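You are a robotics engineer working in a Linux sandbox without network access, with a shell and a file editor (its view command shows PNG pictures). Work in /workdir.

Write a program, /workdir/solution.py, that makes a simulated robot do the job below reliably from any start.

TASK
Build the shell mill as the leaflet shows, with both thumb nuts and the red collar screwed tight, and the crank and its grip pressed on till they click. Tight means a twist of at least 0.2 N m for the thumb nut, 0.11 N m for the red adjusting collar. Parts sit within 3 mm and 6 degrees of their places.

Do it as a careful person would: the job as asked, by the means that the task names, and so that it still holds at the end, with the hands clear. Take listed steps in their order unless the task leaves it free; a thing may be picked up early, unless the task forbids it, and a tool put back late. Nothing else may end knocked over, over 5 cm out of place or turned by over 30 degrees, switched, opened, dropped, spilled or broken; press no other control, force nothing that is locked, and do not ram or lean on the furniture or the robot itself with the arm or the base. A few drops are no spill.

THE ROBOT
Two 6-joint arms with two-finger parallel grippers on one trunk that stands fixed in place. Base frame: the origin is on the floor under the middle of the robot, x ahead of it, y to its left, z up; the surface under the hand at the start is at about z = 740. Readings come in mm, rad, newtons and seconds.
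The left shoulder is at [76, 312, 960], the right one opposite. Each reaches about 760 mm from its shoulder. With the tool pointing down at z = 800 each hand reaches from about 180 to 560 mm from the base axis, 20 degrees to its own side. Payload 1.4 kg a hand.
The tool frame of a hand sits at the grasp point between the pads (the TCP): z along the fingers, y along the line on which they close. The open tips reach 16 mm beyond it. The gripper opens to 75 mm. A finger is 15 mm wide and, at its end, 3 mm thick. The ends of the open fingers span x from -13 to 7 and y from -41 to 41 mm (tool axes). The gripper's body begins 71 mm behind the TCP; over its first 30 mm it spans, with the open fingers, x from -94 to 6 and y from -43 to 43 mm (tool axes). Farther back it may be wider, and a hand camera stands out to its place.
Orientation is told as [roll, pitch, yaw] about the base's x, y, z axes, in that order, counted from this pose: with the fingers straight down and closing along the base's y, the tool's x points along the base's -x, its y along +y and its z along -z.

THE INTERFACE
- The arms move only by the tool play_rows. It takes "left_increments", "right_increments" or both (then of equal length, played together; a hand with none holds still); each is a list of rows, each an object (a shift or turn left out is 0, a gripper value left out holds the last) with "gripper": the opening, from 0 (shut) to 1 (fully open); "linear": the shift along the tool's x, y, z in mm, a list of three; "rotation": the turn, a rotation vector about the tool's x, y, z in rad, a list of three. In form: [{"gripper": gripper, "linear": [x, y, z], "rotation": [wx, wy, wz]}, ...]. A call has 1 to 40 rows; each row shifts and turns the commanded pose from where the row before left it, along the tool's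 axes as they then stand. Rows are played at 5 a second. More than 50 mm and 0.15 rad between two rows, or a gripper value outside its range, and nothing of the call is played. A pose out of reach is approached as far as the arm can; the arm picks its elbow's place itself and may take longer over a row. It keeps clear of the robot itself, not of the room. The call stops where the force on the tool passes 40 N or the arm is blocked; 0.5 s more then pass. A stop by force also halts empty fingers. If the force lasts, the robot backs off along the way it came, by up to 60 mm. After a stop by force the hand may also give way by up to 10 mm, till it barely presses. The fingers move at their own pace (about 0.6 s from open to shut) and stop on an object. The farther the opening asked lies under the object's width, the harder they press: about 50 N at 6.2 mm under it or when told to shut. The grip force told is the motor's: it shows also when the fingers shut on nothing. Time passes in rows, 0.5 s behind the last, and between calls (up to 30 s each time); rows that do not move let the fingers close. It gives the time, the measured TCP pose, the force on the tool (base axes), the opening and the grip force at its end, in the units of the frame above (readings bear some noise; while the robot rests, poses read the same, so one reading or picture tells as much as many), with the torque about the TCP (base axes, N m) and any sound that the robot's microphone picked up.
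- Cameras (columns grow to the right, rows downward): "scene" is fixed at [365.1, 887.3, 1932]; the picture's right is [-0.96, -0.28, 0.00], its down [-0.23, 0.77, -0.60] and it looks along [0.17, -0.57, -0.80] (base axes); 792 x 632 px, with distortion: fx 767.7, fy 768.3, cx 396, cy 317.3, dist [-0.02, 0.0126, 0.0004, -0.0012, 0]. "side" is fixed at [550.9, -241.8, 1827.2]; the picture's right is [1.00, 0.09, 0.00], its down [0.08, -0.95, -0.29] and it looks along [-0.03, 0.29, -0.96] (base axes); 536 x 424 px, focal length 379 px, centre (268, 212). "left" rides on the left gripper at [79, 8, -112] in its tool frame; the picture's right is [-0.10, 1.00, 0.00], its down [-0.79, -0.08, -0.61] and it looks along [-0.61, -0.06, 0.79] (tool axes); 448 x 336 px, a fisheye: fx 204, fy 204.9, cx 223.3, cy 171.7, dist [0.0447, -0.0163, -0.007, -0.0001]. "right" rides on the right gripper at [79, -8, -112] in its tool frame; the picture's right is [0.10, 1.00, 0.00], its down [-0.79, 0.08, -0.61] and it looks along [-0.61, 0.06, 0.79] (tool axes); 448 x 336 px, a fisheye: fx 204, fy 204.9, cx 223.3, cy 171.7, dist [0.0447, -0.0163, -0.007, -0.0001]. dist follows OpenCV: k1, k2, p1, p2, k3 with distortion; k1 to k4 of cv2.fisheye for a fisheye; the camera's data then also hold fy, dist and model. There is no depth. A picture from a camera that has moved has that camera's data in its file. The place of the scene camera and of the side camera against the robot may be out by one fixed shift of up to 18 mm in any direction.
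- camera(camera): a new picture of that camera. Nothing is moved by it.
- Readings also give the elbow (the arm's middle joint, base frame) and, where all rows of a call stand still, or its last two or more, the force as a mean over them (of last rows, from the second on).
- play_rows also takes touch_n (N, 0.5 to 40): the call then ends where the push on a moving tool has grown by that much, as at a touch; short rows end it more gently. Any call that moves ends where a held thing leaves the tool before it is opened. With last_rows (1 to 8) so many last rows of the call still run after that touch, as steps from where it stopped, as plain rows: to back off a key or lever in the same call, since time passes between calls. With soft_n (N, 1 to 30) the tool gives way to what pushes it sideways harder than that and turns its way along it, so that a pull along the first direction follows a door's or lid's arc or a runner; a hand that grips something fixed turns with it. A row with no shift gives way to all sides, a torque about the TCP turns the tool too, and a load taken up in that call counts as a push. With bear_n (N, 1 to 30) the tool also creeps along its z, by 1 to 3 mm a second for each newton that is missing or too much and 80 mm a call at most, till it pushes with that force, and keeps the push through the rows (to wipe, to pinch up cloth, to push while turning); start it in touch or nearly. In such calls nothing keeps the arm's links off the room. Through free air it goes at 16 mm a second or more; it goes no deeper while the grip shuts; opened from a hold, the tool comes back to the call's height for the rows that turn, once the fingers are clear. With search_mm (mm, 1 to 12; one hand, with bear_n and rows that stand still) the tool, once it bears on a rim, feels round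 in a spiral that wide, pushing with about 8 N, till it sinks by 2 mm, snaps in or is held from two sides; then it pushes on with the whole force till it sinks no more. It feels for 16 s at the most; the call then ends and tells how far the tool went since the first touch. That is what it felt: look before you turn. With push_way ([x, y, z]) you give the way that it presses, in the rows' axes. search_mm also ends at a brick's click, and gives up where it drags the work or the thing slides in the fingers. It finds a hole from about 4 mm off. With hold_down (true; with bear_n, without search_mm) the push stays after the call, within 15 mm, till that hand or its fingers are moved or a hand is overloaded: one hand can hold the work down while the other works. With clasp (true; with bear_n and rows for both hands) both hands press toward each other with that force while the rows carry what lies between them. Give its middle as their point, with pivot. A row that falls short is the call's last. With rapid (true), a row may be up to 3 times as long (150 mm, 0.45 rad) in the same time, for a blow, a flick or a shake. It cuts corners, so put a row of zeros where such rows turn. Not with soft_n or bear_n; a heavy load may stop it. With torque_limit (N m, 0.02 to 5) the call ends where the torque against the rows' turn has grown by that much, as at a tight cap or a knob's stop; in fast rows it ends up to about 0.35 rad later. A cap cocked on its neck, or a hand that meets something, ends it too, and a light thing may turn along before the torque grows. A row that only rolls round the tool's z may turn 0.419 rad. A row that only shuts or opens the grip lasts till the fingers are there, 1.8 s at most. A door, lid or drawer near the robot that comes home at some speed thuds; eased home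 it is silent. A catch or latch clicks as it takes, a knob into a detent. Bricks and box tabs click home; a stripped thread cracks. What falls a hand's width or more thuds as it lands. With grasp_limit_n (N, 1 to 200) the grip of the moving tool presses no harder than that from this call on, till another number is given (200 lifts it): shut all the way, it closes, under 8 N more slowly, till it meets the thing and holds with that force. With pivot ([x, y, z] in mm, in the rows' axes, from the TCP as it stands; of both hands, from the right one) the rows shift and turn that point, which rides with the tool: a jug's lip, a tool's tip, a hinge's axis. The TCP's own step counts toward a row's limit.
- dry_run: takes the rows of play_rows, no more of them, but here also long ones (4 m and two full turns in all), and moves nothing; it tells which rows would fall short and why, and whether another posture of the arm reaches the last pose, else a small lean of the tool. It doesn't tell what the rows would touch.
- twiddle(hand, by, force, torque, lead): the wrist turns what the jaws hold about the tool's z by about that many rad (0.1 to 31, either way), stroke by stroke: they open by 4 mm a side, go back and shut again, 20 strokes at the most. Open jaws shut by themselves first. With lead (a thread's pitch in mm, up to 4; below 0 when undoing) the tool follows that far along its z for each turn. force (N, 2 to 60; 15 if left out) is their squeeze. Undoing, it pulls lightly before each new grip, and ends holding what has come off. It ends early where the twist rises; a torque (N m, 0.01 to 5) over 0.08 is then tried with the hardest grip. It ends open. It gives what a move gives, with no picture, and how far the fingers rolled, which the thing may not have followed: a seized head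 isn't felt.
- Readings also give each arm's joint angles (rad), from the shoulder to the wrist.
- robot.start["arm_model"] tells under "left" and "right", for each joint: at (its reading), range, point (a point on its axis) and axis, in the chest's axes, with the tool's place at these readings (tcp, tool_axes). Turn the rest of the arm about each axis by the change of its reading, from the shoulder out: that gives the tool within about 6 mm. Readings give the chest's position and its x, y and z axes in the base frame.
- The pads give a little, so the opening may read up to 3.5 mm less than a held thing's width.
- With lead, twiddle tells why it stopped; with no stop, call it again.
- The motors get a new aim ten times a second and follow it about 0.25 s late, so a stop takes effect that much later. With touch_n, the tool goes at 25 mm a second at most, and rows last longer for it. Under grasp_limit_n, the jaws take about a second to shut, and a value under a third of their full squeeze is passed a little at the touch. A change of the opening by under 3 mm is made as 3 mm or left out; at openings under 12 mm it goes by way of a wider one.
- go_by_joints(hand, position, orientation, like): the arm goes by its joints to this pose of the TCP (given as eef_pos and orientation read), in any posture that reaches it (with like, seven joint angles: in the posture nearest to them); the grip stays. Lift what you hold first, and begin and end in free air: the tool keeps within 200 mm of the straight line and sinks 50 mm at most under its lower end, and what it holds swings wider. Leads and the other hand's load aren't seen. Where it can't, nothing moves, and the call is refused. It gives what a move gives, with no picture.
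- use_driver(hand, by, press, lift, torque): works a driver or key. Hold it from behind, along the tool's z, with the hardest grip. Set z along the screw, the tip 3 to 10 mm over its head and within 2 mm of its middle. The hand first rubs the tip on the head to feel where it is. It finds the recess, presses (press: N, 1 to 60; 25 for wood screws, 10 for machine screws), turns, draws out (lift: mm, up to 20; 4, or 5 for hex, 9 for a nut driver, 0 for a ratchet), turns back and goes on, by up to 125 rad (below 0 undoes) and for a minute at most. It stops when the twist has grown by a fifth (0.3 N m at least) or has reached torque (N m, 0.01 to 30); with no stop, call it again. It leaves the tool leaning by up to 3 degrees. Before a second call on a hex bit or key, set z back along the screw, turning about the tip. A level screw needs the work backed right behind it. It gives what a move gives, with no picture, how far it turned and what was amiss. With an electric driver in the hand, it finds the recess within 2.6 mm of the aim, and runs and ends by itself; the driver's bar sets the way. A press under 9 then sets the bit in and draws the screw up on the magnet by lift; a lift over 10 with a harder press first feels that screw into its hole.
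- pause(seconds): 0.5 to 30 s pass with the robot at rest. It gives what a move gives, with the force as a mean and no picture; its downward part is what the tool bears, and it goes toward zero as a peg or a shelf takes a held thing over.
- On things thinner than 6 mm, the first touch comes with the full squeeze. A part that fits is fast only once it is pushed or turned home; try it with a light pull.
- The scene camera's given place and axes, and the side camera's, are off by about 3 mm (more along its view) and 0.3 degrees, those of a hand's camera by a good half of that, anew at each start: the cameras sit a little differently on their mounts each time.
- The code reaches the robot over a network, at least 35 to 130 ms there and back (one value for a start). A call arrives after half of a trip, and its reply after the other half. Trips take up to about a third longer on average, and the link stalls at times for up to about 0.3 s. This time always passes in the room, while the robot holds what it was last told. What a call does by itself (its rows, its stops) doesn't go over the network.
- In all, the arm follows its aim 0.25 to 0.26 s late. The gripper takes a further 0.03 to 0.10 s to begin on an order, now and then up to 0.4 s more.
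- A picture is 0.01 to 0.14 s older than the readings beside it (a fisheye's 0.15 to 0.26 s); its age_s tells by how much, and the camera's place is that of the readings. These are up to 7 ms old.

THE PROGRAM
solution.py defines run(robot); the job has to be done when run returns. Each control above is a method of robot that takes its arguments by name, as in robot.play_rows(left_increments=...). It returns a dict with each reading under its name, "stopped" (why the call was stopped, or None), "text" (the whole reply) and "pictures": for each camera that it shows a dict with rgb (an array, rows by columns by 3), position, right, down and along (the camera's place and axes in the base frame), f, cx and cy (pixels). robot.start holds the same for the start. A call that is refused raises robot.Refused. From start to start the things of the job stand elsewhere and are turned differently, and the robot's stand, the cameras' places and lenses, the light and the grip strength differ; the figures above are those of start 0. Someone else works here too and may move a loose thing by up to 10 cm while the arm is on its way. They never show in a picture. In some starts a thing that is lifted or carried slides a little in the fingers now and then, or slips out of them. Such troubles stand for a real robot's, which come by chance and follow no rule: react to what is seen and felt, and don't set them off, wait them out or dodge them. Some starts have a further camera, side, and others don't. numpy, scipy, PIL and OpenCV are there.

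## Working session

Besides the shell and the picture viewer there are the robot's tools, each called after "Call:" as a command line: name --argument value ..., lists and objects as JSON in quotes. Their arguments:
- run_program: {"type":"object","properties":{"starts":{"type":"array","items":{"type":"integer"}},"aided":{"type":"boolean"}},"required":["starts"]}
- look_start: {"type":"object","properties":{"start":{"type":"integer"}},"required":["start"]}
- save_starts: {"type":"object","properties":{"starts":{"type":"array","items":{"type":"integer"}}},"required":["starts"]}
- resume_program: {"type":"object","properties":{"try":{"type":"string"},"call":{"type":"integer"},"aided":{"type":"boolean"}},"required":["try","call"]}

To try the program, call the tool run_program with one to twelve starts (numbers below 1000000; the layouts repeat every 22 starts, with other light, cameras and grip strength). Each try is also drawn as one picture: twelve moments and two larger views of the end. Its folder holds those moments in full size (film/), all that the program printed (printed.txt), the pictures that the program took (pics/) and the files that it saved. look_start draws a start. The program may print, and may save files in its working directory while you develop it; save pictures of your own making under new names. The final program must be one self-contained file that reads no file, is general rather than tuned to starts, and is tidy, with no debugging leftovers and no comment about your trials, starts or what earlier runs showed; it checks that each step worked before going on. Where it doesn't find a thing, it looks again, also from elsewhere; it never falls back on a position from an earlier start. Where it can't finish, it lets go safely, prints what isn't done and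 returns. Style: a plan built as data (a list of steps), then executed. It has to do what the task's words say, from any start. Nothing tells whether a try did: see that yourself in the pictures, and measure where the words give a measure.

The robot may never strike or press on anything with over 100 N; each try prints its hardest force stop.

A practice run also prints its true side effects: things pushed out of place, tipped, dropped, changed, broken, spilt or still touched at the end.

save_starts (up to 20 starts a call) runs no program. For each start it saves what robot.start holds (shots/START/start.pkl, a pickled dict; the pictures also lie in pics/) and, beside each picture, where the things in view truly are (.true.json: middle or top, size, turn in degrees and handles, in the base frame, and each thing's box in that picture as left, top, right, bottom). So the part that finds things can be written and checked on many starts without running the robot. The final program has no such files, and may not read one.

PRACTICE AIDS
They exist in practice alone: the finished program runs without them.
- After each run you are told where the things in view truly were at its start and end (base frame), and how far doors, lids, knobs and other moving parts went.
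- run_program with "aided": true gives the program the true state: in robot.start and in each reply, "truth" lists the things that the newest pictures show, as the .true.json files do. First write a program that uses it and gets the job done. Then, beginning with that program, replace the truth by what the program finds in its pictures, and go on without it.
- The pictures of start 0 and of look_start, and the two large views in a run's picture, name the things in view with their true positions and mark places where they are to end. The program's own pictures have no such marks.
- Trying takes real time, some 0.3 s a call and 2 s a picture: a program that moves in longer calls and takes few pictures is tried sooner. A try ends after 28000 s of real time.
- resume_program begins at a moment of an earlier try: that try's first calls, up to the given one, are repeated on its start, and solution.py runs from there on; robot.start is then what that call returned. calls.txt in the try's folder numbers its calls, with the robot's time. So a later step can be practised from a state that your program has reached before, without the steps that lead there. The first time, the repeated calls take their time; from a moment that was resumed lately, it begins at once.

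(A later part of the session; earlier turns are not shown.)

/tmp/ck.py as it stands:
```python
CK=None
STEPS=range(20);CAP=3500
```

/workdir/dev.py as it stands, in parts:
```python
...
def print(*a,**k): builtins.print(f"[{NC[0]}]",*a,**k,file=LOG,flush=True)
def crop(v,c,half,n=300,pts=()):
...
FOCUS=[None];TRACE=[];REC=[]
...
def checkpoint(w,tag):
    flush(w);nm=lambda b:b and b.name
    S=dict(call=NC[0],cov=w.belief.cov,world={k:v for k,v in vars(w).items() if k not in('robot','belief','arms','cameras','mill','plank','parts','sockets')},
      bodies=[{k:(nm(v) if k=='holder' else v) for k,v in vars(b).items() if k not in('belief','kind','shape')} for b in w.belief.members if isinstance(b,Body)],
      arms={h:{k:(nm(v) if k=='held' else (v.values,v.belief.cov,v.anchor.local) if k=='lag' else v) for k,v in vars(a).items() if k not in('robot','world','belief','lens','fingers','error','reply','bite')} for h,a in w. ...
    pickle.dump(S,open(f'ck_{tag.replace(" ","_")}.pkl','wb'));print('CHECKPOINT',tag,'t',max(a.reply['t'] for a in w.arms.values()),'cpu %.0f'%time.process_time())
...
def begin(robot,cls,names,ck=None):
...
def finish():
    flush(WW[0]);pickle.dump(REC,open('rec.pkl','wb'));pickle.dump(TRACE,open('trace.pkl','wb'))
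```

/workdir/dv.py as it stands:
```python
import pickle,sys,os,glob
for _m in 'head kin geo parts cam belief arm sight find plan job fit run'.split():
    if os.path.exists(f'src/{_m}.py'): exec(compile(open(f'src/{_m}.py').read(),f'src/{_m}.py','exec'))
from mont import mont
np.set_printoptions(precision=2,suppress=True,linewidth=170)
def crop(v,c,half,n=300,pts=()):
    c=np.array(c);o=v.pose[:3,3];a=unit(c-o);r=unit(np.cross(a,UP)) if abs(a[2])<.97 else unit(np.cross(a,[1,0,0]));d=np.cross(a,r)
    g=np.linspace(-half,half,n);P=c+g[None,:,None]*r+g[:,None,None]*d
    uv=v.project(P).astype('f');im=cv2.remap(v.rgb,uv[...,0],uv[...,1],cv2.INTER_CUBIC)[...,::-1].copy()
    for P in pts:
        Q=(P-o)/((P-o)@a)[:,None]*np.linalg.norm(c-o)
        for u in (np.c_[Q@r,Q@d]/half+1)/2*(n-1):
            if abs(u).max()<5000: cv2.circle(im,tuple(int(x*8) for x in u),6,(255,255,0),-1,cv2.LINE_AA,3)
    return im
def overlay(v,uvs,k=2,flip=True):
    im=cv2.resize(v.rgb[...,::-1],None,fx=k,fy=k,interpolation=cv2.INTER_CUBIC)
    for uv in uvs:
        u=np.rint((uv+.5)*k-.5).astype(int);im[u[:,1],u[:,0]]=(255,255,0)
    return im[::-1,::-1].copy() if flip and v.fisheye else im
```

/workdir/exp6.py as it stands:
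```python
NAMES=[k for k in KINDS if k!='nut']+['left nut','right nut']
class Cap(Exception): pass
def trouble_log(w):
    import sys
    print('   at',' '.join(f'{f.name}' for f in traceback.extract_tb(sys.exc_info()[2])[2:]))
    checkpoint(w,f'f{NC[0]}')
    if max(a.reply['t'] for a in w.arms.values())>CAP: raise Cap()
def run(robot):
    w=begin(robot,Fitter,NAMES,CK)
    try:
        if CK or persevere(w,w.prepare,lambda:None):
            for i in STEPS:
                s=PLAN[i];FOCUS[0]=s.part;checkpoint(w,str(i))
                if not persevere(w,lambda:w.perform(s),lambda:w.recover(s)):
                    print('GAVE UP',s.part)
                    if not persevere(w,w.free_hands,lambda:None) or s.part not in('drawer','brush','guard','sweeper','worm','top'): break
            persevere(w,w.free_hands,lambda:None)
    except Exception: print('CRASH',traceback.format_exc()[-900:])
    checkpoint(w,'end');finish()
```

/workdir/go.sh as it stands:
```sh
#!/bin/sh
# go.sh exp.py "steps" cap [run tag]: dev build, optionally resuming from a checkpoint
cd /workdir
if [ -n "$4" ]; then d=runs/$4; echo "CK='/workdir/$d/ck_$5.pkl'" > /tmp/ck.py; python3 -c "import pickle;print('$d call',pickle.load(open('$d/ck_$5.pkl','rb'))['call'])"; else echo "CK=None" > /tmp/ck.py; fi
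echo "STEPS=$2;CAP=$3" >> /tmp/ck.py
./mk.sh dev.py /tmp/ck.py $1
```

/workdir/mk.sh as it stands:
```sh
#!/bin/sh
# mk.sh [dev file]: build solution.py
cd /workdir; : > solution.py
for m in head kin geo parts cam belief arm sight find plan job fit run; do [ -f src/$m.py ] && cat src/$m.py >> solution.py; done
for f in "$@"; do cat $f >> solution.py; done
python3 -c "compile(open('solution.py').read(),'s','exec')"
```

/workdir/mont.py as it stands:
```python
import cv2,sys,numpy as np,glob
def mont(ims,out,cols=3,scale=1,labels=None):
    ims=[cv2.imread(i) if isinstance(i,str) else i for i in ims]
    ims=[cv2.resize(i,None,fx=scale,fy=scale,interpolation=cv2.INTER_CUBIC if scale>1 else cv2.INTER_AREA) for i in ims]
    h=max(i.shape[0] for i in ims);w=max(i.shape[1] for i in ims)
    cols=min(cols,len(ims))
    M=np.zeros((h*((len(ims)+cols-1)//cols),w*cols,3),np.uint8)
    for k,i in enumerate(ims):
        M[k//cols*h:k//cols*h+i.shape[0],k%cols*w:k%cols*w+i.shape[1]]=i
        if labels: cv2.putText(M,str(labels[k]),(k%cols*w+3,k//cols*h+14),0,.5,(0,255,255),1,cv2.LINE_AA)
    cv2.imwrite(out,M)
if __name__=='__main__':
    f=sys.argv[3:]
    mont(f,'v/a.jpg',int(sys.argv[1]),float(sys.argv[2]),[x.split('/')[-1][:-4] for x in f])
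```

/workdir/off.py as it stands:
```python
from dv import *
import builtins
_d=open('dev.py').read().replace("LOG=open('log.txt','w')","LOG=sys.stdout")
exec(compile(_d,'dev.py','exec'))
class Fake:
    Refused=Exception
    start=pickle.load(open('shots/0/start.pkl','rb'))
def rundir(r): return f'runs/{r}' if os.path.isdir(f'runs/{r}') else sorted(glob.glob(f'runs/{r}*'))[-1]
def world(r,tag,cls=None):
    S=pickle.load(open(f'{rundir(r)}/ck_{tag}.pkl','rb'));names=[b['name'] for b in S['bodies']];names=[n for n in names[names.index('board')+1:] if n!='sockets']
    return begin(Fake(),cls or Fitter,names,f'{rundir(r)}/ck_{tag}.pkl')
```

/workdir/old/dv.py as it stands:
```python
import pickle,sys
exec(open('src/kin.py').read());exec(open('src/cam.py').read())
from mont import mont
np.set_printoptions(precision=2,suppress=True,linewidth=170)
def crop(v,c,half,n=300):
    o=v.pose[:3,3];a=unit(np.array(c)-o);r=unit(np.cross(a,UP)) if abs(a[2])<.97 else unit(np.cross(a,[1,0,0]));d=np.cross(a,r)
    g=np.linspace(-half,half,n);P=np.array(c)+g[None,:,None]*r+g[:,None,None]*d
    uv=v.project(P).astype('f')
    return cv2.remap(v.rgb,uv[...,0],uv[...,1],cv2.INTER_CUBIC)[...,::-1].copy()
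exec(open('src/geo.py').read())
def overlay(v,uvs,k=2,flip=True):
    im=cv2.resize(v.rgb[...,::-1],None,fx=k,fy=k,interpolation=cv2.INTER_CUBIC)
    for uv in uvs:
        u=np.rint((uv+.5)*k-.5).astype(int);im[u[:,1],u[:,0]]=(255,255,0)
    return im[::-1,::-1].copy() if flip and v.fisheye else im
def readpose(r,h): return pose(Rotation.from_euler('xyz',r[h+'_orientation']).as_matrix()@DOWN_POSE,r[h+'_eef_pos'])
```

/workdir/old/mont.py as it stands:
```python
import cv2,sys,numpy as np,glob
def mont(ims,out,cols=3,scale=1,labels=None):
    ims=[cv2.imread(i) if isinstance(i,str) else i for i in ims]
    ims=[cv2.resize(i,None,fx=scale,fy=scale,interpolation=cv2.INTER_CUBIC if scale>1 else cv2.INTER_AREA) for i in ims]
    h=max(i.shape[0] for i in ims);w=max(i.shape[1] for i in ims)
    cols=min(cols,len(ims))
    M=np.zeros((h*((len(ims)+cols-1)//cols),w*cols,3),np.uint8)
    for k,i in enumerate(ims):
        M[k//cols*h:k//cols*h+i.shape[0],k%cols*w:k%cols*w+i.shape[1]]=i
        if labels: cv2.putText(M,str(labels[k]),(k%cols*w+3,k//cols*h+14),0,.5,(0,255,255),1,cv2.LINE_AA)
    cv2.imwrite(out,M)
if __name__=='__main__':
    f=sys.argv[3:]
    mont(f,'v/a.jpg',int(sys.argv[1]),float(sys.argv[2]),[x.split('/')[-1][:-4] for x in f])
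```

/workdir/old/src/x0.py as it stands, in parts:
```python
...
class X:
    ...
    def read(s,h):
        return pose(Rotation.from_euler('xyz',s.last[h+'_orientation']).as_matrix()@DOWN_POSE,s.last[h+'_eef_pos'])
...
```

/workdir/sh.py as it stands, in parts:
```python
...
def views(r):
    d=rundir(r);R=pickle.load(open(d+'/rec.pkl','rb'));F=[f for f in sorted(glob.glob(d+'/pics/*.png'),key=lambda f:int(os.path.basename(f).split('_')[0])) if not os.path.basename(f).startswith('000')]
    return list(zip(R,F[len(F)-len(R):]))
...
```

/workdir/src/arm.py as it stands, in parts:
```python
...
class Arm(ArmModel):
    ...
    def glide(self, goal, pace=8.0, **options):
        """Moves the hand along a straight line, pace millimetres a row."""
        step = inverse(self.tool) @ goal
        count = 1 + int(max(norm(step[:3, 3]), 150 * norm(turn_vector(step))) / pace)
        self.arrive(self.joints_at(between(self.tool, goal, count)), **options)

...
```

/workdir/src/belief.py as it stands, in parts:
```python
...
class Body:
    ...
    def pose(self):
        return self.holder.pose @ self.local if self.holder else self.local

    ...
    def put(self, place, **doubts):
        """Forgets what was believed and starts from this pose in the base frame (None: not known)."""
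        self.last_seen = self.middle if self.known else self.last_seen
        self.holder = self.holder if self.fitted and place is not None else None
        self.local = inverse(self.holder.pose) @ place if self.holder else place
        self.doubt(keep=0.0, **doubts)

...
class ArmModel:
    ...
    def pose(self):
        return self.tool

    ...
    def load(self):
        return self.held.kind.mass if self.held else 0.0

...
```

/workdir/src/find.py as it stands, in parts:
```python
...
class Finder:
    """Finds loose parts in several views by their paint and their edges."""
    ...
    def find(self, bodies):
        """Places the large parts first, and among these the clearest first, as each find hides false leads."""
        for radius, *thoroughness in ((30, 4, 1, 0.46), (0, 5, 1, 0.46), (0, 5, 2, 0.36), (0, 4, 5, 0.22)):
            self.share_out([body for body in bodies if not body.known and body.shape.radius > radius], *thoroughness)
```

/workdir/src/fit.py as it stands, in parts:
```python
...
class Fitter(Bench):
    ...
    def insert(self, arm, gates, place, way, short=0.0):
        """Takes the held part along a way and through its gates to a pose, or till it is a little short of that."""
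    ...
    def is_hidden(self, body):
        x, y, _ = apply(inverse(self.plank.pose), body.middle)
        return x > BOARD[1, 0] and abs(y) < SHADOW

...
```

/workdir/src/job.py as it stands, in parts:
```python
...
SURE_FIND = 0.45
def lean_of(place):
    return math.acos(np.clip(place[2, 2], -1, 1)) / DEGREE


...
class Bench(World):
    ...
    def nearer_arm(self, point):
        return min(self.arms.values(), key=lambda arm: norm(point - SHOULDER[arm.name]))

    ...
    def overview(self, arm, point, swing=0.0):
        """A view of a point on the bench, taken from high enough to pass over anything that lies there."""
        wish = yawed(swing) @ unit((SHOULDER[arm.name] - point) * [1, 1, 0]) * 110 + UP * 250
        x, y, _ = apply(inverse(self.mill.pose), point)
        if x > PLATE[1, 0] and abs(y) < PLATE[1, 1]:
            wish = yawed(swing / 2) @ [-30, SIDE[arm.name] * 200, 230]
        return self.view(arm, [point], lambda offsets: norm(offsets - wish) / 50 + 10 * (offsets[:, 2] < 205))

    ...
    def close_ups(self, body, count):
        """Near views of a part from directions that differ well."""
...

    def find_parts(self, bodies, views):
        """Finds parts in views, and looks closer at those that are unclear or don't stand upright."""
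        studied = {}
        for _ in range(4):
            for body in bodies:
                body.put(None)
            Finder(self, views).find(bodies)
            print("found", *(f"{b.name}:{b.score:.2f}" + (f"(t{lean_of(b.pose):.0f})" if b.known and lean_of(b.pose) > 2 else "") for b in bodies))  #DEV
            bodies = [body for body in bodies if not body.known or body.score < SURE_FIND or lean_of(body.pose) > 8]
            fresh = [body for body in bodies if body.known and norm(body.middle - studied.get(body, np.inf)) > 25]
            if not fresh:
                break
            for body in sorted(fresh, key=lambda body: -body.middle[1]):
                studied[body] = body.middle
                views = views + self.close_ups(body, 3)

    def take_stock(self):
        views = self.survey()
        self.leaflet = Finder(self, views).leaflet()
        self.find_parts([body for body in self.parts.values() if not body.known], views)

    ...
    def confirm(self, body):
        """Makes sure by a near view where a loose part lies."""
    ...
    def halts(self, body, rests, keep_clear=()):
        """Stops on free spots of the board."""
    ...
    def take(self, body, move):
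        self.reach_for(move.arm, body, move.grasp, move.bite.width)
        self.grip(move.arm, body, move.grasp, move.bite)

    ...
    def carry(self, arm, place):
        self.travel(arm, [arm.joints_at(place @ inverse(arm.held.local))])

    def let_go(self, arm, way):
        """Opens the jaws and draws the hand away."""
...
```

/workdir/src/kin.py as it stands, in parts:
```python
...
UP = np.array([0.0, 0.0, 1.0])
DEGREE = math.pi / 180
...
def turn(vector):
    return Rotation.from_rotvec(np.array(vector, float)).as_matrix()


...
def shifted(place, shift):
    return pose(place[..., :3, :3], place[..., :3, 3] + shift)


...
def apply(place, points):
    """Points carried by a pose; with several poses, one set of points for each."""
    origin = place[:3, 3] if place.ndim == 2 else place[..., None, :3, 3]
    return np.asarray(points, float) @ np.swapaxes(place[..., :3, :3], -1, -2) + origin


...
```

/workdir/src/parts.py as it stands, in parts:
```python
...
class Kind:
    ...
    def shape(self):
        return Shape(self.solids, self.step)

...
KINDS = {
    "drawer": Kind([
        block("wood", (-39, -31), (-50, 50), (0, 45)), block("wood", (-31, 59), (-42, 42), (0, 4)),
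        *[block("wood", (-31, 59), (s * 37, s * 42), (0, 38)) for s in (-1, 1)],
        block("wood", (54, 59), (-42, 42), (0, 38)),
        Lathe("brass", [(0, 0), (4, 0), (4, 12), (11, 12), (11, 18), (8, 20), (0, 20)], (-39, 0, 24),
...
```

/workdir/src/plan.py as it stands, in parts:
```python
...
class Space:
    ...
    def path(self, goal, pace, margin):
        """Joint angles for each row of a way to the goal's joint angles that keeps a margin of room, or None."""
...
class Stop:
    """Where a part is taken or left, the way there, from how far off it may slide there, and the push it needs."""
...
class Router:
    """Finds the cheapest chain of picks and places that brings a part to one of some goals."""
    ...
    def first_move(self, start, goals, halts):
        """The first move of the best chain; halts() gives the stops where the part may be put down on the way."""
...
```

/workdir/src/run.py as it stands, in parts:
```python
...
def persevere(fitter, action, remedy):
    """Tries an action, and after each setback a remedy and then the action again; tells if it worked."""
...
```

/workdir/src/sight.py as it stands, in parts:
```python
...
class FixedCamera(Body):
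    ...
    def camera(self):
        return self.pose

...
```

```bash
cd /workdir && cp -r src old/src_040 && cat > exp10.py <<'E'
NAMES=[k for k in KINDS if k!='nut']+['left nut','right nut']
def trouble_log(w): pass
def run(robot):
    w=begin(robot,Fitter,NAMES,CK)
    try:
        if CK or persevere(w,w.prepare,lambda:None):
            for name in STEPS:
                body=w.parts[name];FOCUS[0]=name;w.setbacks=0
                if w.is_hidden(body): continue
                try:
                    w.confirm(body)
                    stops=w.halts(body,[turn([0,s*a*DEGREE,0]) for a in (100,115,130) for s in (-1,1)])
                    for s in stops: s.place=shifted(s.place,UP*45);s.cost=-lean_of(s.place)/20+7
                    start=Stop(body.pose,UP*32)
                    move=Router(w,body).first_move(start,stops,list)
                    w.take(body,move);arm=move.arm
                    arm.glide(shifted(arm.tool,start.way))
                    w.carry(arm,move.place)
                    w.let_go(arm,UP*30);body.put(None)
                    point=np.append(body.last_seen[:2],w.plank.pose[2,3])
                    views=[w.overview(w.nearer_arm(point),point,swing) for swing in (-0.8,0.8)]
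                    checkpoint(w,name)
                    Finder(w,views).find([body])
                    print('FIRST',name,body.known and (round(body.score,2),round(lean_of(body.pose))))
                    if body.known:
                        views+=w.close_ups(body,4)
                        body.put(None);Finder(w,views[:5]).find([body])
                        print('SECOND',name,body.known and (round(body.score,2),round(lean_of(body.pose))))
                    pickle.dump([(v.name,v.rgb,v.pose,[p for s,p in v.hands]) for v in views],open(f'views_{name.replace(" ","_")}.pkl','wb'))
                except Setback as e:
                    print('Setback',name,e);persevere(w,w.free_hands,lambda:None)
    except Exception: print('CRASH',traceback.format_exc()[-900:])
    checkpoint(w,'end');finish()
E
./go.sh exp10.py "['left nut','right nut','foot','top','collar','cone','ring','guard','sweeper','grip','worm','bridge','crank','housing','hopper']" 3500; sed -n 1,114p src/cam.py | head -60
```

```text
# ---------------------------------------------------------------- pictures

BLURS = (5.0, 2.5, 1.2)


class View:
    """A picture with its lens and the pose of its camera (x right, y down, z along)."""

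    def __init__(self, name, picture):
        self.name = name
        self.rgb = np.ascontiguousarray(picture["rgb"])
        axes = np.column_stack([picture["right"], picture["down"], picture["along"]])
        self.told = pose(Rotation.from_matrix(axes).as_matrix(), picture["position"])
        self.pose, self.hands, self.supports = self.told.copy(), [], {}
        self.focal = np.array([picture["f"], picture.get("fy", picture["f"])], float)
        self.centre = np.array([picture["cx"], picture["cy"]], float)
        self.fisheye = picture.get("model") == "fisheye"
        self.dist = np.array(picture.get("dist", np.zeros(5)), float)

    def pixels(self, points):
        """Where points given in the camera's axes fall in the picture."""
        k, xy, z = self.dist, points[..., :2], points[..., 2]
        if self.fisheye:
            r = np.maximum(np.hypot(xy[..., 0], xy[..., 1]), 1e-9)
            t = np.arctan2(r, z)
            s = np.minimum(t * t, 1.9)
            flat = xy * (t * (1 + s * (k[0] + s * (k[1] + s * (k[2] + s * k[3])))) / r)[..., None]
        else:
            x, y = xy[..., 0] / np.maximum(z, 1.0), xy[..., 1] / np.maximum(z, 1.0)
            s = np.minimum(x * x + y * y, 1.5)
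            gain = 1 + s * (k[0] + s * (k[1] + s * k[4]))
            flat = np.stack([x * gain + 2 * k[2] * x * y + k[3] * (s + 2 * x * x),
                             y * gain + 2 * k[3] * x * y + k[2] * (s + 2 * y * y)], -1)
        return flat * self.focal + self.centre

    def rays(self, pixels):
        """Unit directions, in the camera's axes, of the rays through pixels."""
        k, flat = self.dist, (np.asarray(pixels, float) - self.centre) / self.focal
        if self.fisheye:
            bent = np.maximum(np.hypot(flat[..., 0], flat[..., 1]), 1e-9)
            t = bent
            for _ in range(5):
                s = np.minimum(t * t, 1.9)
                t = bent / (1 + s * (k[0] + s * (k[1] + s * (k[2] + s * k[3]))))
            return np.concatenate([flat * (np.sin(t) / bent)[..., None], np.cos(t)[..., None]], -1)
        ray = np.concatenate([flat, np.ones_like(flat[..., :1])], -1)
        for _ in range(4):
            ray[..., :2] += flat - (self.pixels(ray) - self.centre) / self.focal
        return unit(ray)

    def project(self, points):
        return self.pixels(apply(inverse(self.pose), points))

    def slopes(self, points):
        """The pixels of base-frame points and their change with each coordinate (n x 2 x 3)."""
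        uv = self.project(points[:, None] + np.vstack([np.zeros(3), 0.01 * np.eye(3)]))
        return uv[:, 0], (uv[:, 1:] - uv[:, :1]).transpose(0, 2, 1) / 0.01

    def shows(self, uv, margin=3.0):
```

Call:
run_program --starts '[1007,1002,1005]' --aided true

```text
start 1007: the program ran to its end; ended at 681 s after 227 calls; force stops 0; side effects: none; picture: runs/041_start1007/film.png
truly, at the start (base frame, mm): meal drawer middle [550.0, -280.0, 771.0], turned -90.0 degrees; brass foot bush middle [498.0, 16.0, 759.0], turned 163.0 degrees; mill spindle middle [580.0, 45.0, 822.0], turned -90.0 degrees; orange sweeper middle [460.0, -366.0, 755.0], turned 20.0 degrees; cone burr middle [355.0, 197.0, 761.0], turned 177.0 degrees; feed worm middle [522.0, -443.0, 761.0], turned -61.0 degrees; burr housing middle [370.0, 305.0, 765.0], turned 116.0 degrees; ring burr middle [344.0, -248.0, 762.0], turned 117.0 degrees; green hopper middle [367.0, -449.0, 769.0], turned -87.0 degrees; finger guard middle [617.0, 296.0, 756.0], turned -165.0 degrees; mill bridge middle [507.0, 349.0, 757.0], turned -141.0 degrees; white top bush middle [337.0, 9.0, 760.0], turned 90.0 degrees; burr brush middle [540.0, 270.0, 794.0], turned -90.0 degrees; thumb nut middle [311.0, 90.0, 751.0], turned -177.0 degrees; thumb nut middle [424.0, 48.0, 756.0], turned 99.0 degrees; red adjusting collar middle [427.0, 112.0, 760.0], turned 63.0 degrees
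truly, at the end (base frame, mm): meal drawer middle [550.0, -280.0, 771.0], turned -90.0 degrees; brass foot bush middle [498.0, 16.0, 759.0], turned 163.0 degrees; mill spindle middle [580.0, 45.0, 822.0], turned -90.0 degrees; orange sweeper middle [460.0, -366.0, 755.0], turned 20.0 degrees; cone burr middle [429.0, -224.0, 763.0], turned -14.0 degrees; feed worm middle [522.0, -443.0, 761.0], turned -61.0 degrees; burr housing middle [418.0, 197.0, 765.0], turned -169.0 degrees; ring burr middle [344.0, -248.0, 762.0], turned 117.0 degrees; green hopper middle [367.0, -449.0, 769.0], turned -87.0 degrees; finger guard middle [617.0, 296.0, 756.0], turned -165.0 degrees; mill bridge middle [407.0, -35.0, 759.0], turned 117.0 degrees; white top bush middle [337.0, 9.0, 760.0], turned 90.0 degrees; burr brush middle [540.0, 270.0, 794.0], turned -90.0 degrees; thumb nut middle [311.0, 90.0, 751.0], turned -177.0 degrees; thumb nut middle [385.0, -136.0, 756.0], turned -123.0 degrees; red adjusting collar middle [427.0, 112.0, 760.0], turned 63.0 degrees

start 1002: the program ran to its end; ended at 826 s after 308 calls; force stops 0; side effects: none; picture: runs/041_start1002/film.png
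truly, at the start (base frame, mm): meal drawer middle [550.0, -180.0, 771.0], turned -90.0 degrees; brass foot bush middle [344.0, 84.0, 759.0], turned 153.0 degrees; mill spindle middle [580.0, 145.0, 822.0], turned -90.0 degrees; orange sweeper middle [657.0, -174.0, 749.0], turned -94.0 degrees; cone burr middle [454.0, 200.0, 761.0], turned 116.0 degrees; feed worm middle [508.0, -330.0, 761.0], turned 63.0 degrees; burr housing middle [590.0, 260.0, 765.0], turned -90.0 degrees; ring burr middle [349.0, -305.0, 762.0], turned -35.0 degrees; green hopper middle [628.0, -362.0, 769.0], turned -128.0 degrees; finger guard middle [363.0, 278.0, 756.0], turned -121.0 degrees; mill bridge middle [505.0, 260.0, 759.0], turned -90.0 degrees; white top bush middle [400.0, 89.0, 760.0], turned 176.0 degrees; burr brush middle [540.0, 370.0, 794.0], turned -90.0 degrees; thumb nut middle [375.0, 37.0, 756.0], turned 160.0 degrees; thumb nut middle [365.0, 190.0, 756.0], turned 66.0 degrees; red adjusting collar middle [422.0, 422.0, 760.0], turned -135.0 degrees
truly, at the end (base frame, mm): meal drawer middle [550.0, -180.0, 771.0], turned -90.0 degrees; brass foot bush middle [344.0, 84.0, 759.0], turned 153.0 degrees; mill spindle middle [580.0, 145.0, 822.0], turned -90.0 degrees; orange sweeper middle [365.0, -362.0, 755.0], turned -74.0 degrees; cone burr middle [361.0, 158.0, 763.0], turned -49.0 degrees; feed worm middle [344.0, -282.0, 760.0], turned -178.0 degrees; burr housing middle [415.0, 165.0, 765.0], turned 151.0 degrees; ring burr middle [453.0, 336.0, 778.0], turned 144.0 degrees; green hopper middle [628.0, -362.0, 769.0], turned -128.0 degrees; finger guard middle [363.0, 278.0, 756.0], turned -121.0 degrees; mill bridge middle [505.0, 260.0, 759.0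], turned -90.0 degrees; white top bush middle [400.0, 89.0, 760.0], turned 176.0 degrees; burr brush middle [540.0, 370.0, 794.0], turned -90.0 degrees; thumb nut middle [333.0, 388.0, 756.0], turned 97.0 degrees; thumb nut middle [348.0, -430.0, 756.0], turned 39.0 degrees; red adjusting collar middle [422.0, 422.0, 760.0], turned -135.0 degrees

start 1005: the program ran to its end; ended at 1126 s after 426 calls; force stops 0; side effects: none; picture: runs/041_start1005/film.png
truly, at the start (base frame, mm): meal drawer middle [550.0, -230.0, 771.0], turned -90.0 degrees; brass foot bush middle [395.0, -99.0, 759.0], turned 163.0 degrees; mill spindle middle [580.0, 95.0, 822.0], turned -90.0 degrees; orange sweeper middle [652.0, -301.0, 752.0], turned 6.0 degrees; cone burr middle [476.0, 389.0, 761.0], turned 26.0 degrees; feed worm middle [415.0, -180.0, 761.0], turned 138.0 degrees; burr housing middle [558.0, 209.0, 765.0], turned 83.0 degrees; ring burr middle [459.0, -391.0, 762.0], turned 4.0 degrees; green hopper middle [580.0, -499.0, 767.0], turned 169.0 degrees; finger guard middle [571.0, 374.0, 756.0], turned 94.0 degrees; mill bridge middle [356.0, 271.0, 759.0], turned 52.0 degrees; white top bush middle [305.0, -74.0, 751.0], turned -176.0 degrees; burr brush middle [540.0, 320.0, 794.0], turned -90.0 degrees; thumb nut middle [478.0, 88.0, 756.0], turned -142.0 degrees; thumb nut middle [330.0, 14.0, 756.0], turned 85.0 degrees; red adjusting collar middle [470.0, 255.0, 760.0], turned -13.0 degrees
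truly, at the end (base frame, mm): meal drawer middle [550.0, -230.0, 771.0], turned -90.0 degrees; brass foot bush middle [466.0, 134.0, 759.0], turned -22.0 degrees; mill spindle middle [580.0, 95.0, 822.0], turned -90.0 degrees; orange sweeper middle [652.0, -301.0, 752.0], turned 6.0 degrees; cone burr middle [476.0, 389.0, 761.0], turned 26.0 degrees; feed worm middle [344.0, -392.0, 760.0], turned -30.0 degrees; burr housing middle [591.0, 284.0, 765.0], turned -9.0 degrees; ring burr middle [453.0, 281.0, 762.0], turned 136.0 degrees; green hopper middle [580.0, -499.0, 767.0], turned 169.0 degrees; finger guard middle [571.0, 374.0, 756.0], turned 94.0 degrees; mill bridge middle [396.0, 191.0, 761.0], turned 152.0 degrees; white top bush middle [352.0, -226.0, 759.0], turned -139.0 degrees; burr brush middle [539.0, 320.0, 794.0], turned -93.0 degrees; thumb nut middle [333.0, 378.0, 756.0], turned 52.0 degrees; thumb nut middle [354.0, 100.0, 756.0], turned 68.0 degrees; red adjusting collar middle [491.0, 227.0, 768.0], turned 8.0 degrees
```

```bash
cd /workdir && for d in runs/041_*; do echo == $d; grep -E "FIRST|SECOND|Setback|CRASH" $d/log.txt | cut -c1-90; done; cat > /tmp/m.py <<'E'
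import sys;sys.path.insert(0,'/workdir')
from off import *
from mont import mont
ims=[];lab=[]
for d in sorted(glob.glob('runs/041_*')):
    for f in sorted(glob.glob(d+'/views_*.pkl')):
        n=f.split('views_')[1][:-4];V=pickle.load(open(f,'rb'));w=world(d[5:],n)
        rec=pickle.load(open(d+'/rec.pkl','rb'));nm=n.replace('_',' ')
        P=[r['things'][nm] for r in rec if r['focus']==nm and nm in r['things']][-1]
        c=apply(P,w.parts[nm].shape.middle)
        for k in (2,3):
            if k<len(V):
                v=w.arms[V[k][0]].lens;v.rgb=V[k][1];v.pose=V[k][2];ims.append(crop(v,c,w.parts[nm].shape.radius*1.3,140));lab.append(d[-2:]+n)
mont(ims,'v/a.jpg',10,1,lab)
E
python3 /tmp/m.py
```

```text
== runs/041_start1002
[72] FIRST left nut (0.71, 3)
[81] SECOND left nut (0.49, 179)
[100] FIRST right nut (0.74, 5)
[109] SECOND right nut (0.49, 179)
[111] Setback foot no grasp brings the foot to its place
[114] Setback top no grasp brings the top to its place
[117] Setback collar no grasp brings the collar to its place
[130] Setback cone the cone has slipped out of the jaws
[153] FIRST ring (0.48, 93)
[162] SECOND ring (0.35, 89)
[164] Setback guard no grasp brings the guard to its place
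[182] FIRST sweeper (0.55, 180)
[191] SECOND sweeper (0.53, 180)
[210] FIRST grip (0.47, 82)
[219] SECOND grip (0.37, 81)
[237] FIRST worm (0.54, 89)
[246] SECOND worm (0.45, 89)
[249] Setback bridge no grasp brings the bridge to its place
[268] FIRST crank (0.58, 0)
[277] SECOND crank (0.53, 0)
[295] FIRST housing (0.63, 0)
[304] SECOND housing (0.56, 0)
[307] Setback hopper no grasp brings the hopper to its place
== runs/041_start1005
[83] FIRST left nut (0.69, 4)
[93] SECOND left nut (0.46, 179)
[110] FIRST right nut (0.63, 0)
[120] SECOND right nut (0.47, 180)
[139] FIRST foot (0.36, 67)
[148] SECOND foot (0.46, 89)
[166] FIRST top (0.58, 77)
[176] SECOND top (0.65, 76)
[195] FIRST collar (0.64, 91)
[204] SECOND collar (0.48, 91)
[206] Setback cone no grasp brings the cone to its place
[226] FIRST ring (0.52, 180)
[234] SECOND ring (0.44, 180)
[236] Setback guard no grasp brings the guard to its place
[241] Setback sweeper no grasp brings the sweeper to its place
[303] FIRST grip (0.39, 78)
[312] SECOND grip (0.37, 83)
[331] FIRST worm (0.55, 91)
[340] SECOND worm (0.5, 94)
[358] FIRST bridge (0.55, 89)
[367] SECOND bridge (0.45, 92)
[386] FIRST crank (0.58, 86)
[394] SECOND crank (0.51, 86)
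[412] FIRST housing (0.68, 1)
[421] SECOND housing (0.63, 0)
[425] Setback hopper no grasp brings the hopper to its place
== runs/041_start1007
[61] Setback left nut no grasp brings the left nut to its place
[80] FIRST right nut (0.65, 0)
[90] SECOND right nut (0.5, 180)
[93] Setback foot no grasp brings the foot to its place
[96] Setback top no grasp brings the top to its place
[99] Setback collar no grasp brings the collar to its place
[119] FIRST cone (0.42, 112)
[128] SECOND cone (0.39, 113)
[130] Setback ring no grasp brings the ring to its place
[133] Setback guard no grasp brings the guard to its place
[136] Setback sweeper no grasp brings the sweeper to its place
[139] Setback grip no grasp brings the grip to its place
[142] Setback worm no grasp brings the worm to its place
[161] FIRST bridge (0.69, 0)
[169] SECOND bridge (0.64, 0)
[186] FIRST crank (0.56, 89)
[195] SECOND crank (0.55, 87)
[214] FIRST housing (0.56, 0)
[223] SECOND housing (0.51, 0)
[226] Setback hopper no grasp brings the hopper to its place
```

View /workdir/v/a.jpg

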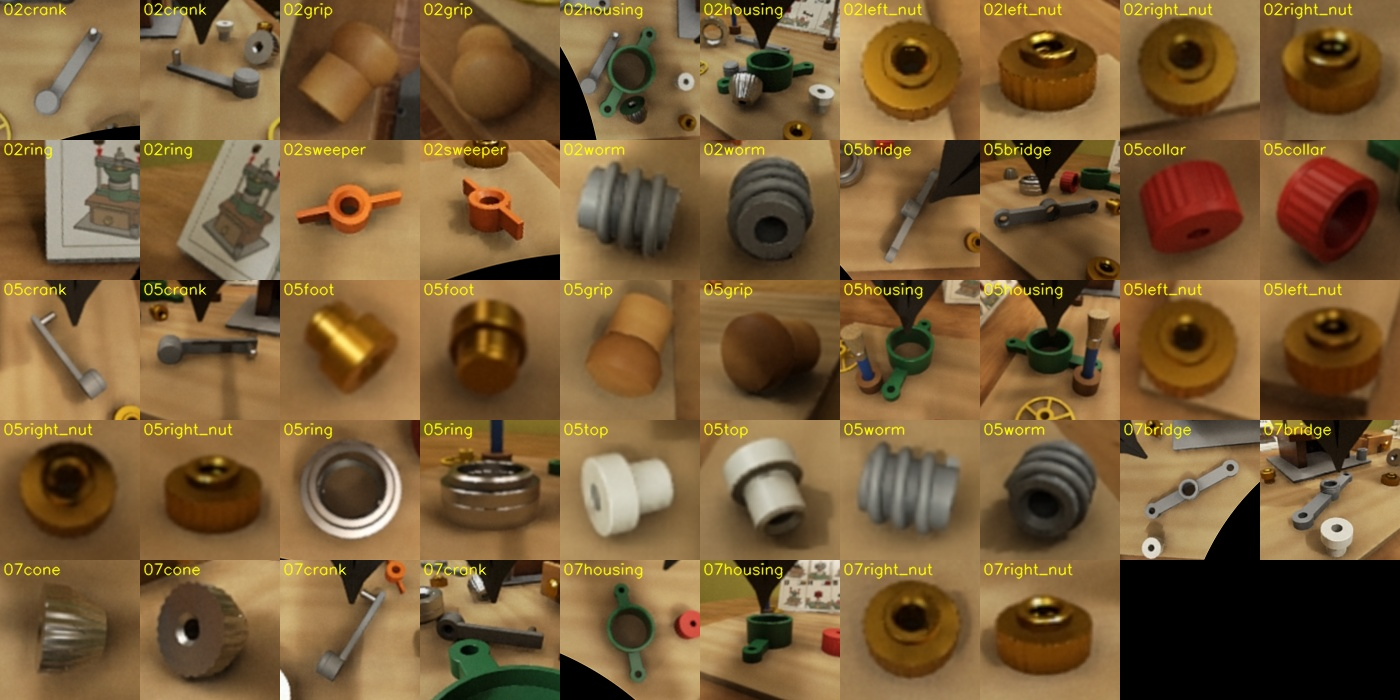

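```bash
cd /workdir && cat runs/040_start1003/printed.txt; for s in 1003 1009; do ls runs/040_start$s/pics | grep png | sort -n | sed -n '22,70p' | sed 's/.png//' | tr '\n' ' '; echo; done; P=runs/040_start1009/pics; python3 mont.py 6 0.55 $(ls $P/*.png | sort -t/ -k4 -n | sed -n '42,71p')
```

```text
Setback: the foot has been moved
Setback: the foot has been moved
Setback: the foot has been moved
The mill is built.
048_left 051_left 053_left 056_left 059_left 062_left 065_left 069_right 071_right 074_right 078_left 082_left 084_left 089_left 091_left 097_left 101_right 104_right 107_right 111_right 113_right 119_right 122_right 126_right 128_right 133_right 136_right 141_right 145_right 148_right 150_right 155_right 159_left 161_right 163_left 164_right 167_left 168_right 171_left 172_right 176_left 177_right 188_right 192_left 195_left 208_left 210_right 214_left 216_left 
047_left 050_left 052_left 055_left 058_left 061_left 064_left 068_right 070_right 073_right 077_left 081_left 083_left 087_left 090_left 095_left 099_right 103_right 105_right 111_right 116_left 117_right 120_left 121_right 124_left 125_right 137_left 142_right 144_right 158_left 159_right 163_left 165_left 167_left 173_left 175_left 178_left 180_left 182_left 187_left 189_left 191_left 194_left 199_left 201_left 207_left 210_left 216_left 219_left 
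```

View /workdir/v/a.jpg

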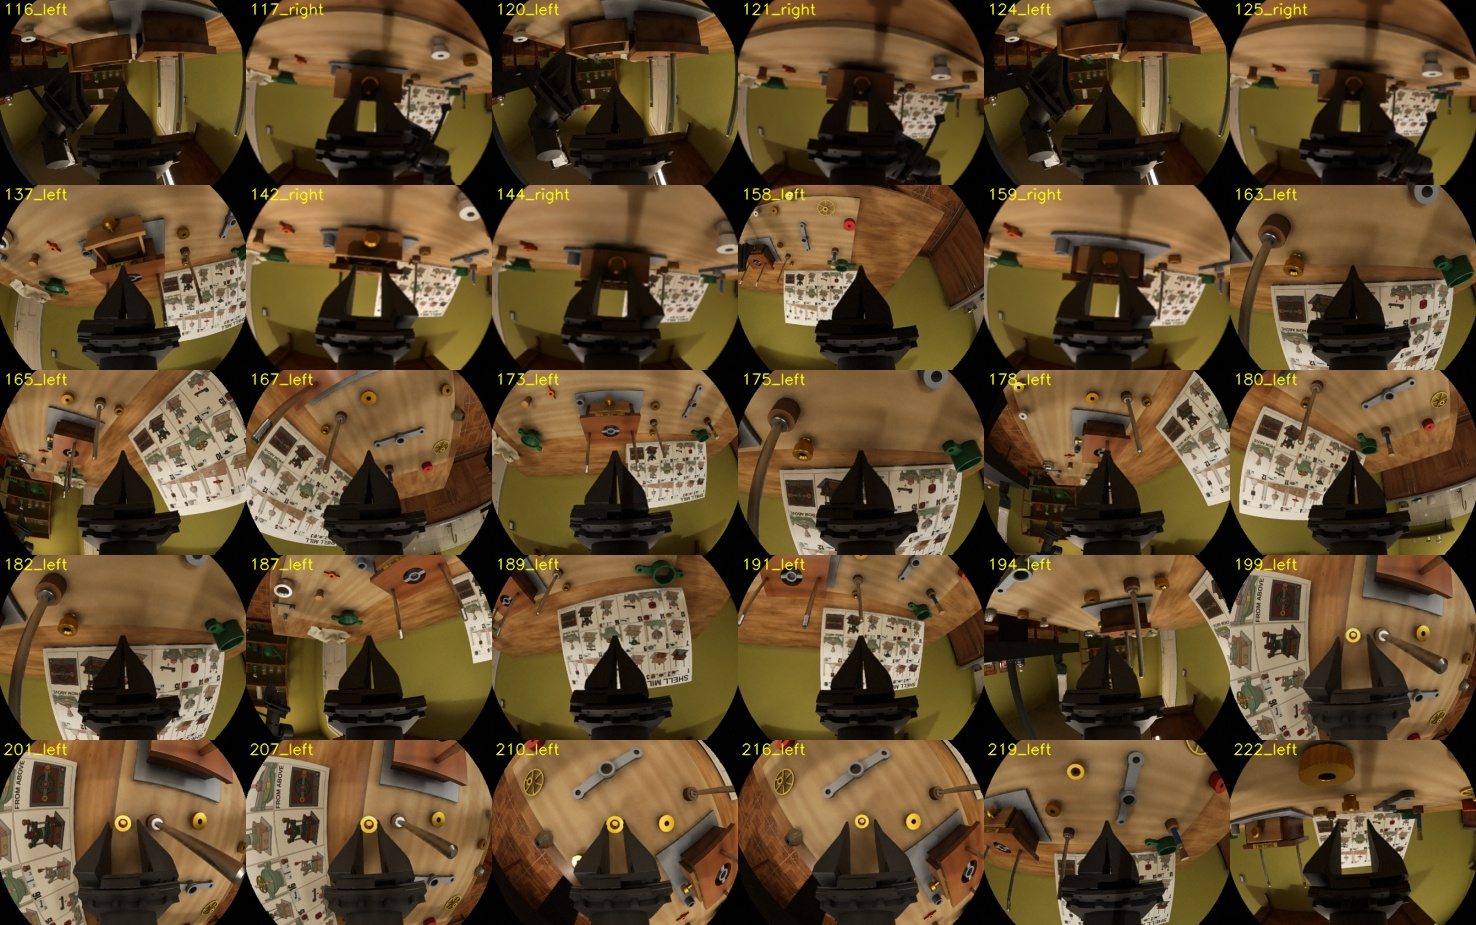

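```bash
cd /workdir && ls runs/040_start1009/pics | grep png | sort -n | grep -v "^000" | grep -n "167_left"; grep camera runs/040_start1009/calls.txt | sed -n '48,55p'; cat > /tmp/look.py <<'E'
def run(robot):
    print(robot.start['text'][:900])
    for c in ('scene','left','right'): robot.camera(camera=c)
E
./mk.sh /tmp/look.py; sed -n '135,160p' runs/040_start1009/calls.txt | tr '\n' ';'
```

```text
51:167_left.png
316:1167_left.png
133 249.6 s camera
136 258.3 s camera
138 263.8 s camera
140 269.7 s camera
145 283.5 s camera
147 287.8 s camera
149 294.1 s camera
151 300.9 s camera
135 257.9 s play_rows;136 258.3 s camera;137 263.4 s play_rows;138 263.8 s camera;139 269.4 s play_rows;140 269.7 s camera;141 274.8 s play_rows;142 278.5 s play_rows;143 279.4 s play_rows;144 283.0 s play_rows;145 283.5 s camera;146 287.4 s play_rows;147 287.8 s camera;148 293.7 s play_rows;149 294.1 s camera;150 300.5 s play_rows;151 300.9 s camera;152 304.6 s play_rows;153 305.0 s camera;154 308.8 s play_rows;155 309.8 s play_rows;156 313.8 s play_rows;157 314.2 s camera;158 317.6 s play_rows;159 318.0 s camera;160 320.2 s play_rows;
```

Call:
resume_program --try "040_start1009" --call 141 --aided true

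```text
start 1009: the program ran to its end; ended at 275 s after 3 calls; force stops 1, the hardest at 40 N; side effects: none; picture: runs/042_start1009/film.png
truly, at the start (base frame, mm): meal drawer middle [550.0, -180.0, 771.0], turned -90.0 degrees; brass foot bush middle [625.0, 151.0, 759.0], turned 38.0 degrees; mill spindle middle [580.0, 145.0, 822.0], turned -90.0 degrees; orange sweeper middle [448.0, -150.0, 755.0], turned 7.0 degrees; cone burr middle [308.0, 233.0, 757.0], turned -24.0 degrees; feed worm middle [355.0, -424.0, 761.0], turned 11.0 degrees; burr housing middle [622.0, 400.0, 765.0], turned 83.0 degrees; ring burr middle [337.0, -241.0, 762.0], turned 138.0 degrees; green hopper middle [593.0, -301.0, 769.0], turned -172.0 degrees; finger guard middle [358.0, 340.0, 756.0], turned 61.0 degrees; mill bridge middle [479.0, 253.0, 759.0], turned 0.0 degrees; white top bush middle [404.0, 45.0, 760.0], turned -60.0 degrees; burr brush middle [540.0, 370.0, 794.0], turned -90.0 degrees; thumb nut middle [349.0, 159.0, 756.0], turned -159.0 degrees; thumb nut middle [509.0, 130.0, 756.0], turned -101.0 degrees; red adjusting collar middle [409.0, 417.0, 760.0], turned -117.0 degrees
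truly, at the end (base frame, mm): meal drawer middle [533.0, 0.0, 779.0], turned -89.0 degrees; brass foot bush middle [625.0, 151.0, 759.0], turned 38.0 degrees; mill spindle middle [580.0, 145.0, 822.0], turned -90.0 degrees; orange sweeper middle [448.0, -150.0, 755.0], turned 7.0 degrees; cone burr middle [308.0, 233.0, 757.0], turned -24.0 degrees; feed worm middle [355.0, -424.0, 761.0], turned 11.0 degrees; burr housing middle [622.0, 400.0, 765.0], turned 83.0 degrees; ring burr middle [337.0, -241.0, 762.0], turned 138.0 degrees; green hopper middle [593.0, -301.0, 769.0], turned -172.0 degrees; finger guard middle [358.0, 340.0, 756.0], turned 61.0 degrees; mill bridge middle [479.0, 253.0, 759.0], turned 0.0 degrees; white top bush middle [340.0, 81.0, 760.0], turned -61.0 degrees; burr brush middle [540.0, 370.0, 794.0], turned -90.0 degrees; thumb nut middle [349.0, 159.0, 756.0], turned -159.0 degrees; thumb nut middle [509.0, 130.0, 756.0], turned -101.0 degrees; red adjusting collar middle [409.0, 417.0, 760.0], turned -117.0 degrees
t: 274.8
left_eef_pos: [654.6, 209.6, 793.3]
left_orientation: [0.012, -0.546, 0.209]
left_wrist_force: [-5.9, -0.4, -2.6]
left_wrist_torque: [0.0, 0.1, 0.02]
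left_finger_gap: 0.0
left_finger_force: 0.1
left_joint angles: [0.185, 1.239, 0.0, 0.663, 0.733, 1.784, 0.344]
left_elbow: [325.2, 250.0, 1046.0]
right_eef_pos: [315.4, -432.4, 1030.5]
right_orientation: [-0.012, -0.399, -0.262]
right_wrist_force: [0.3, -0.1, 0.0]
right_wrist_torque: [-0.01, -0.03, -0.01]
right_finger_gap: 34.7
right_finger_force: 0.1
right_joint angles: [-0.49, -0.124, 0.0, 1.745, 1.126, 1.496, -0.209]
right_elbow: [48.9, -293.9, 1221.9]
left joints allow a turn about the tool's z of: [2.443, -1.745]
chest position: [0.0, 0.0, 959.8]
chest axes: [[1.0, 0.0, 0.0], [0.0, 1.0, 0.0], [0.0, 0.0, 1.0]]
stops so far: 1, the hardest at 40 N
stopped in row 16 (left hand): the force on the tool passed its limit at 40 N (the
```

```bash
cd /workdir && ls runs/042_start1009/pics | grep png | sort -n | tail -4; python3 - <<'E'
import cv2,glob
from mont import mont
P=sorted(glob.glob('runs/042_start1009/pics/*.png'),key=lambda f:int(f.split('/')[-1].split('_')[0]))[-3:]
s=cv2.imread(P[0])
mont([cv2.resize(s[60:360,330:730],None,fx=1.7,fy=1.7,interpolation=cv2.INTER_CUBIC)]+[cv2.resize(cv2.imread(p),None,fx=1.5,fy=1.5) for p in P[1:]]+[cv2.resize(cv2.imread('runs/040_start1009/pics/163_left.png'),None,fx=1.5,fy=1.5)],'v/a.jpg',2)
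E
```

```text
171_scene.png
172_left.png
173_right.png
```

View /workdir/v/a.jpg

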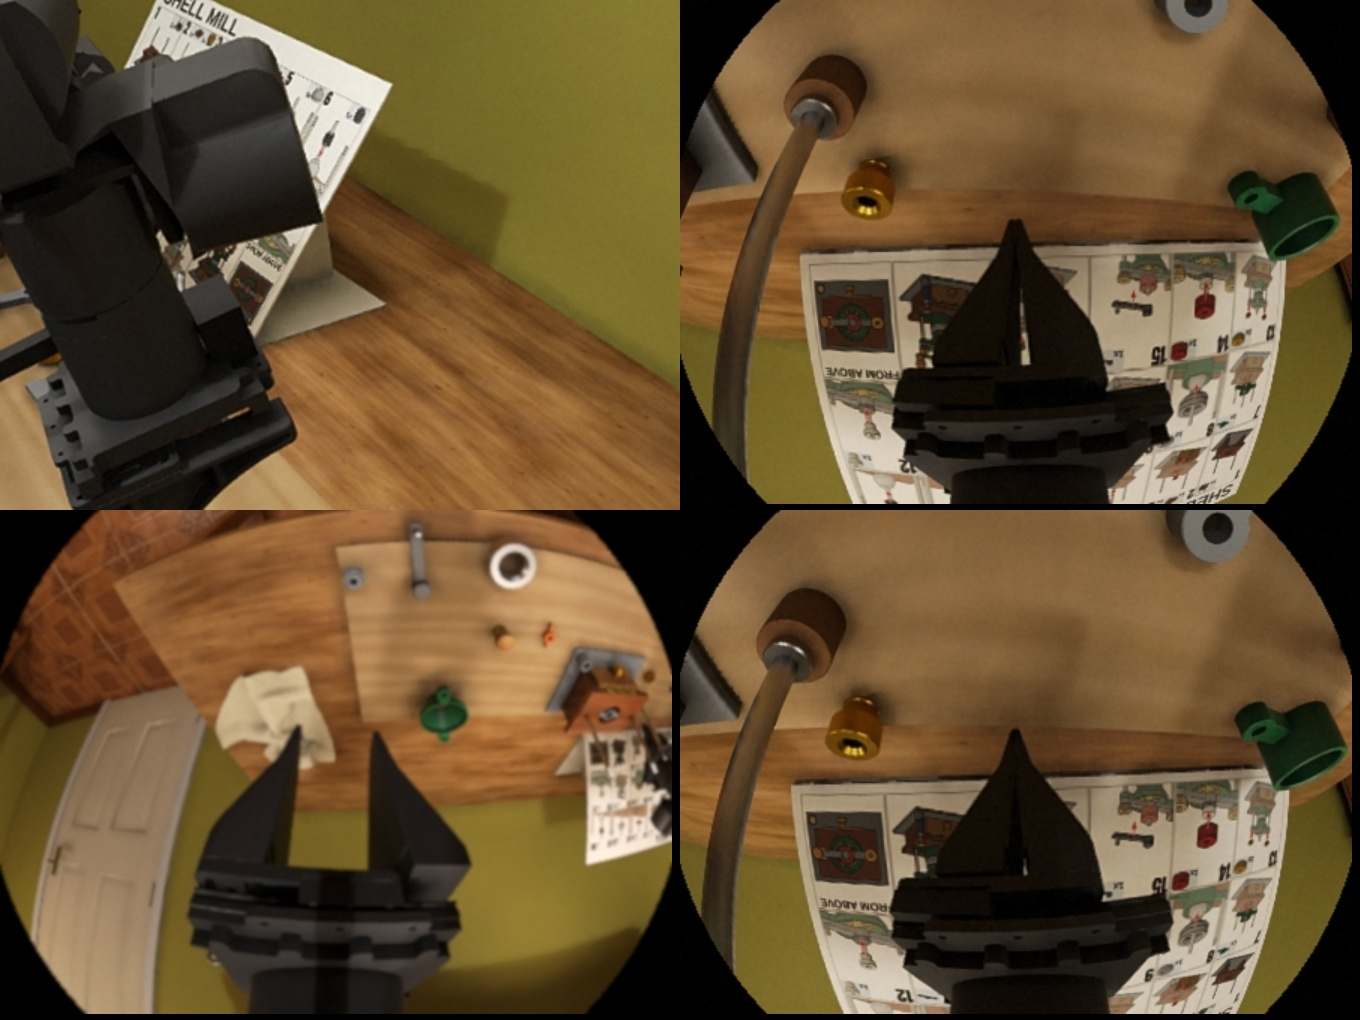

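```bash
cd /workdir && cat ed.py; python3 - <<'E'
import re
p='src/job.py';s=open(p).read()
def sub(a,b):
    global s
    assert s.count(a)==1,a
    s=s.replace(a,b)
sub('''    def find_parts(self, bodies, views):
        """Finds parts in views, and looks closer at those that are unclear or don't stand upright."""''',
'''    def find_parts(self, bodies, views, sure=np.inf):
        """Finds parts in views, and looks closer at all but those that stand upright and score as sure."""''')
sub("body.score < SURE_FIND or lean_of","body.score < sure or lean_of")
sub("if not body.known], views)","if not body.known], views, SURE_FIND)")
open(p,'w').write(s)
E
./go.sh exp6.py "range(3)" 1500
```

```text
def sub(f,a,b):
    f=f'src/{f}.py';s=open(f).read();assert s.count(a)==1,(f,a,s.count(a));open(f,'w').write(s.replace(a,b))
def cut(f,a,b,new):
    f=f'src/{f}.py';s=open(f).read();i=s.index(a);j=s.index(b,i) if b else len(s);open(f,'w').write(s[:i]+new+s[j:])
```

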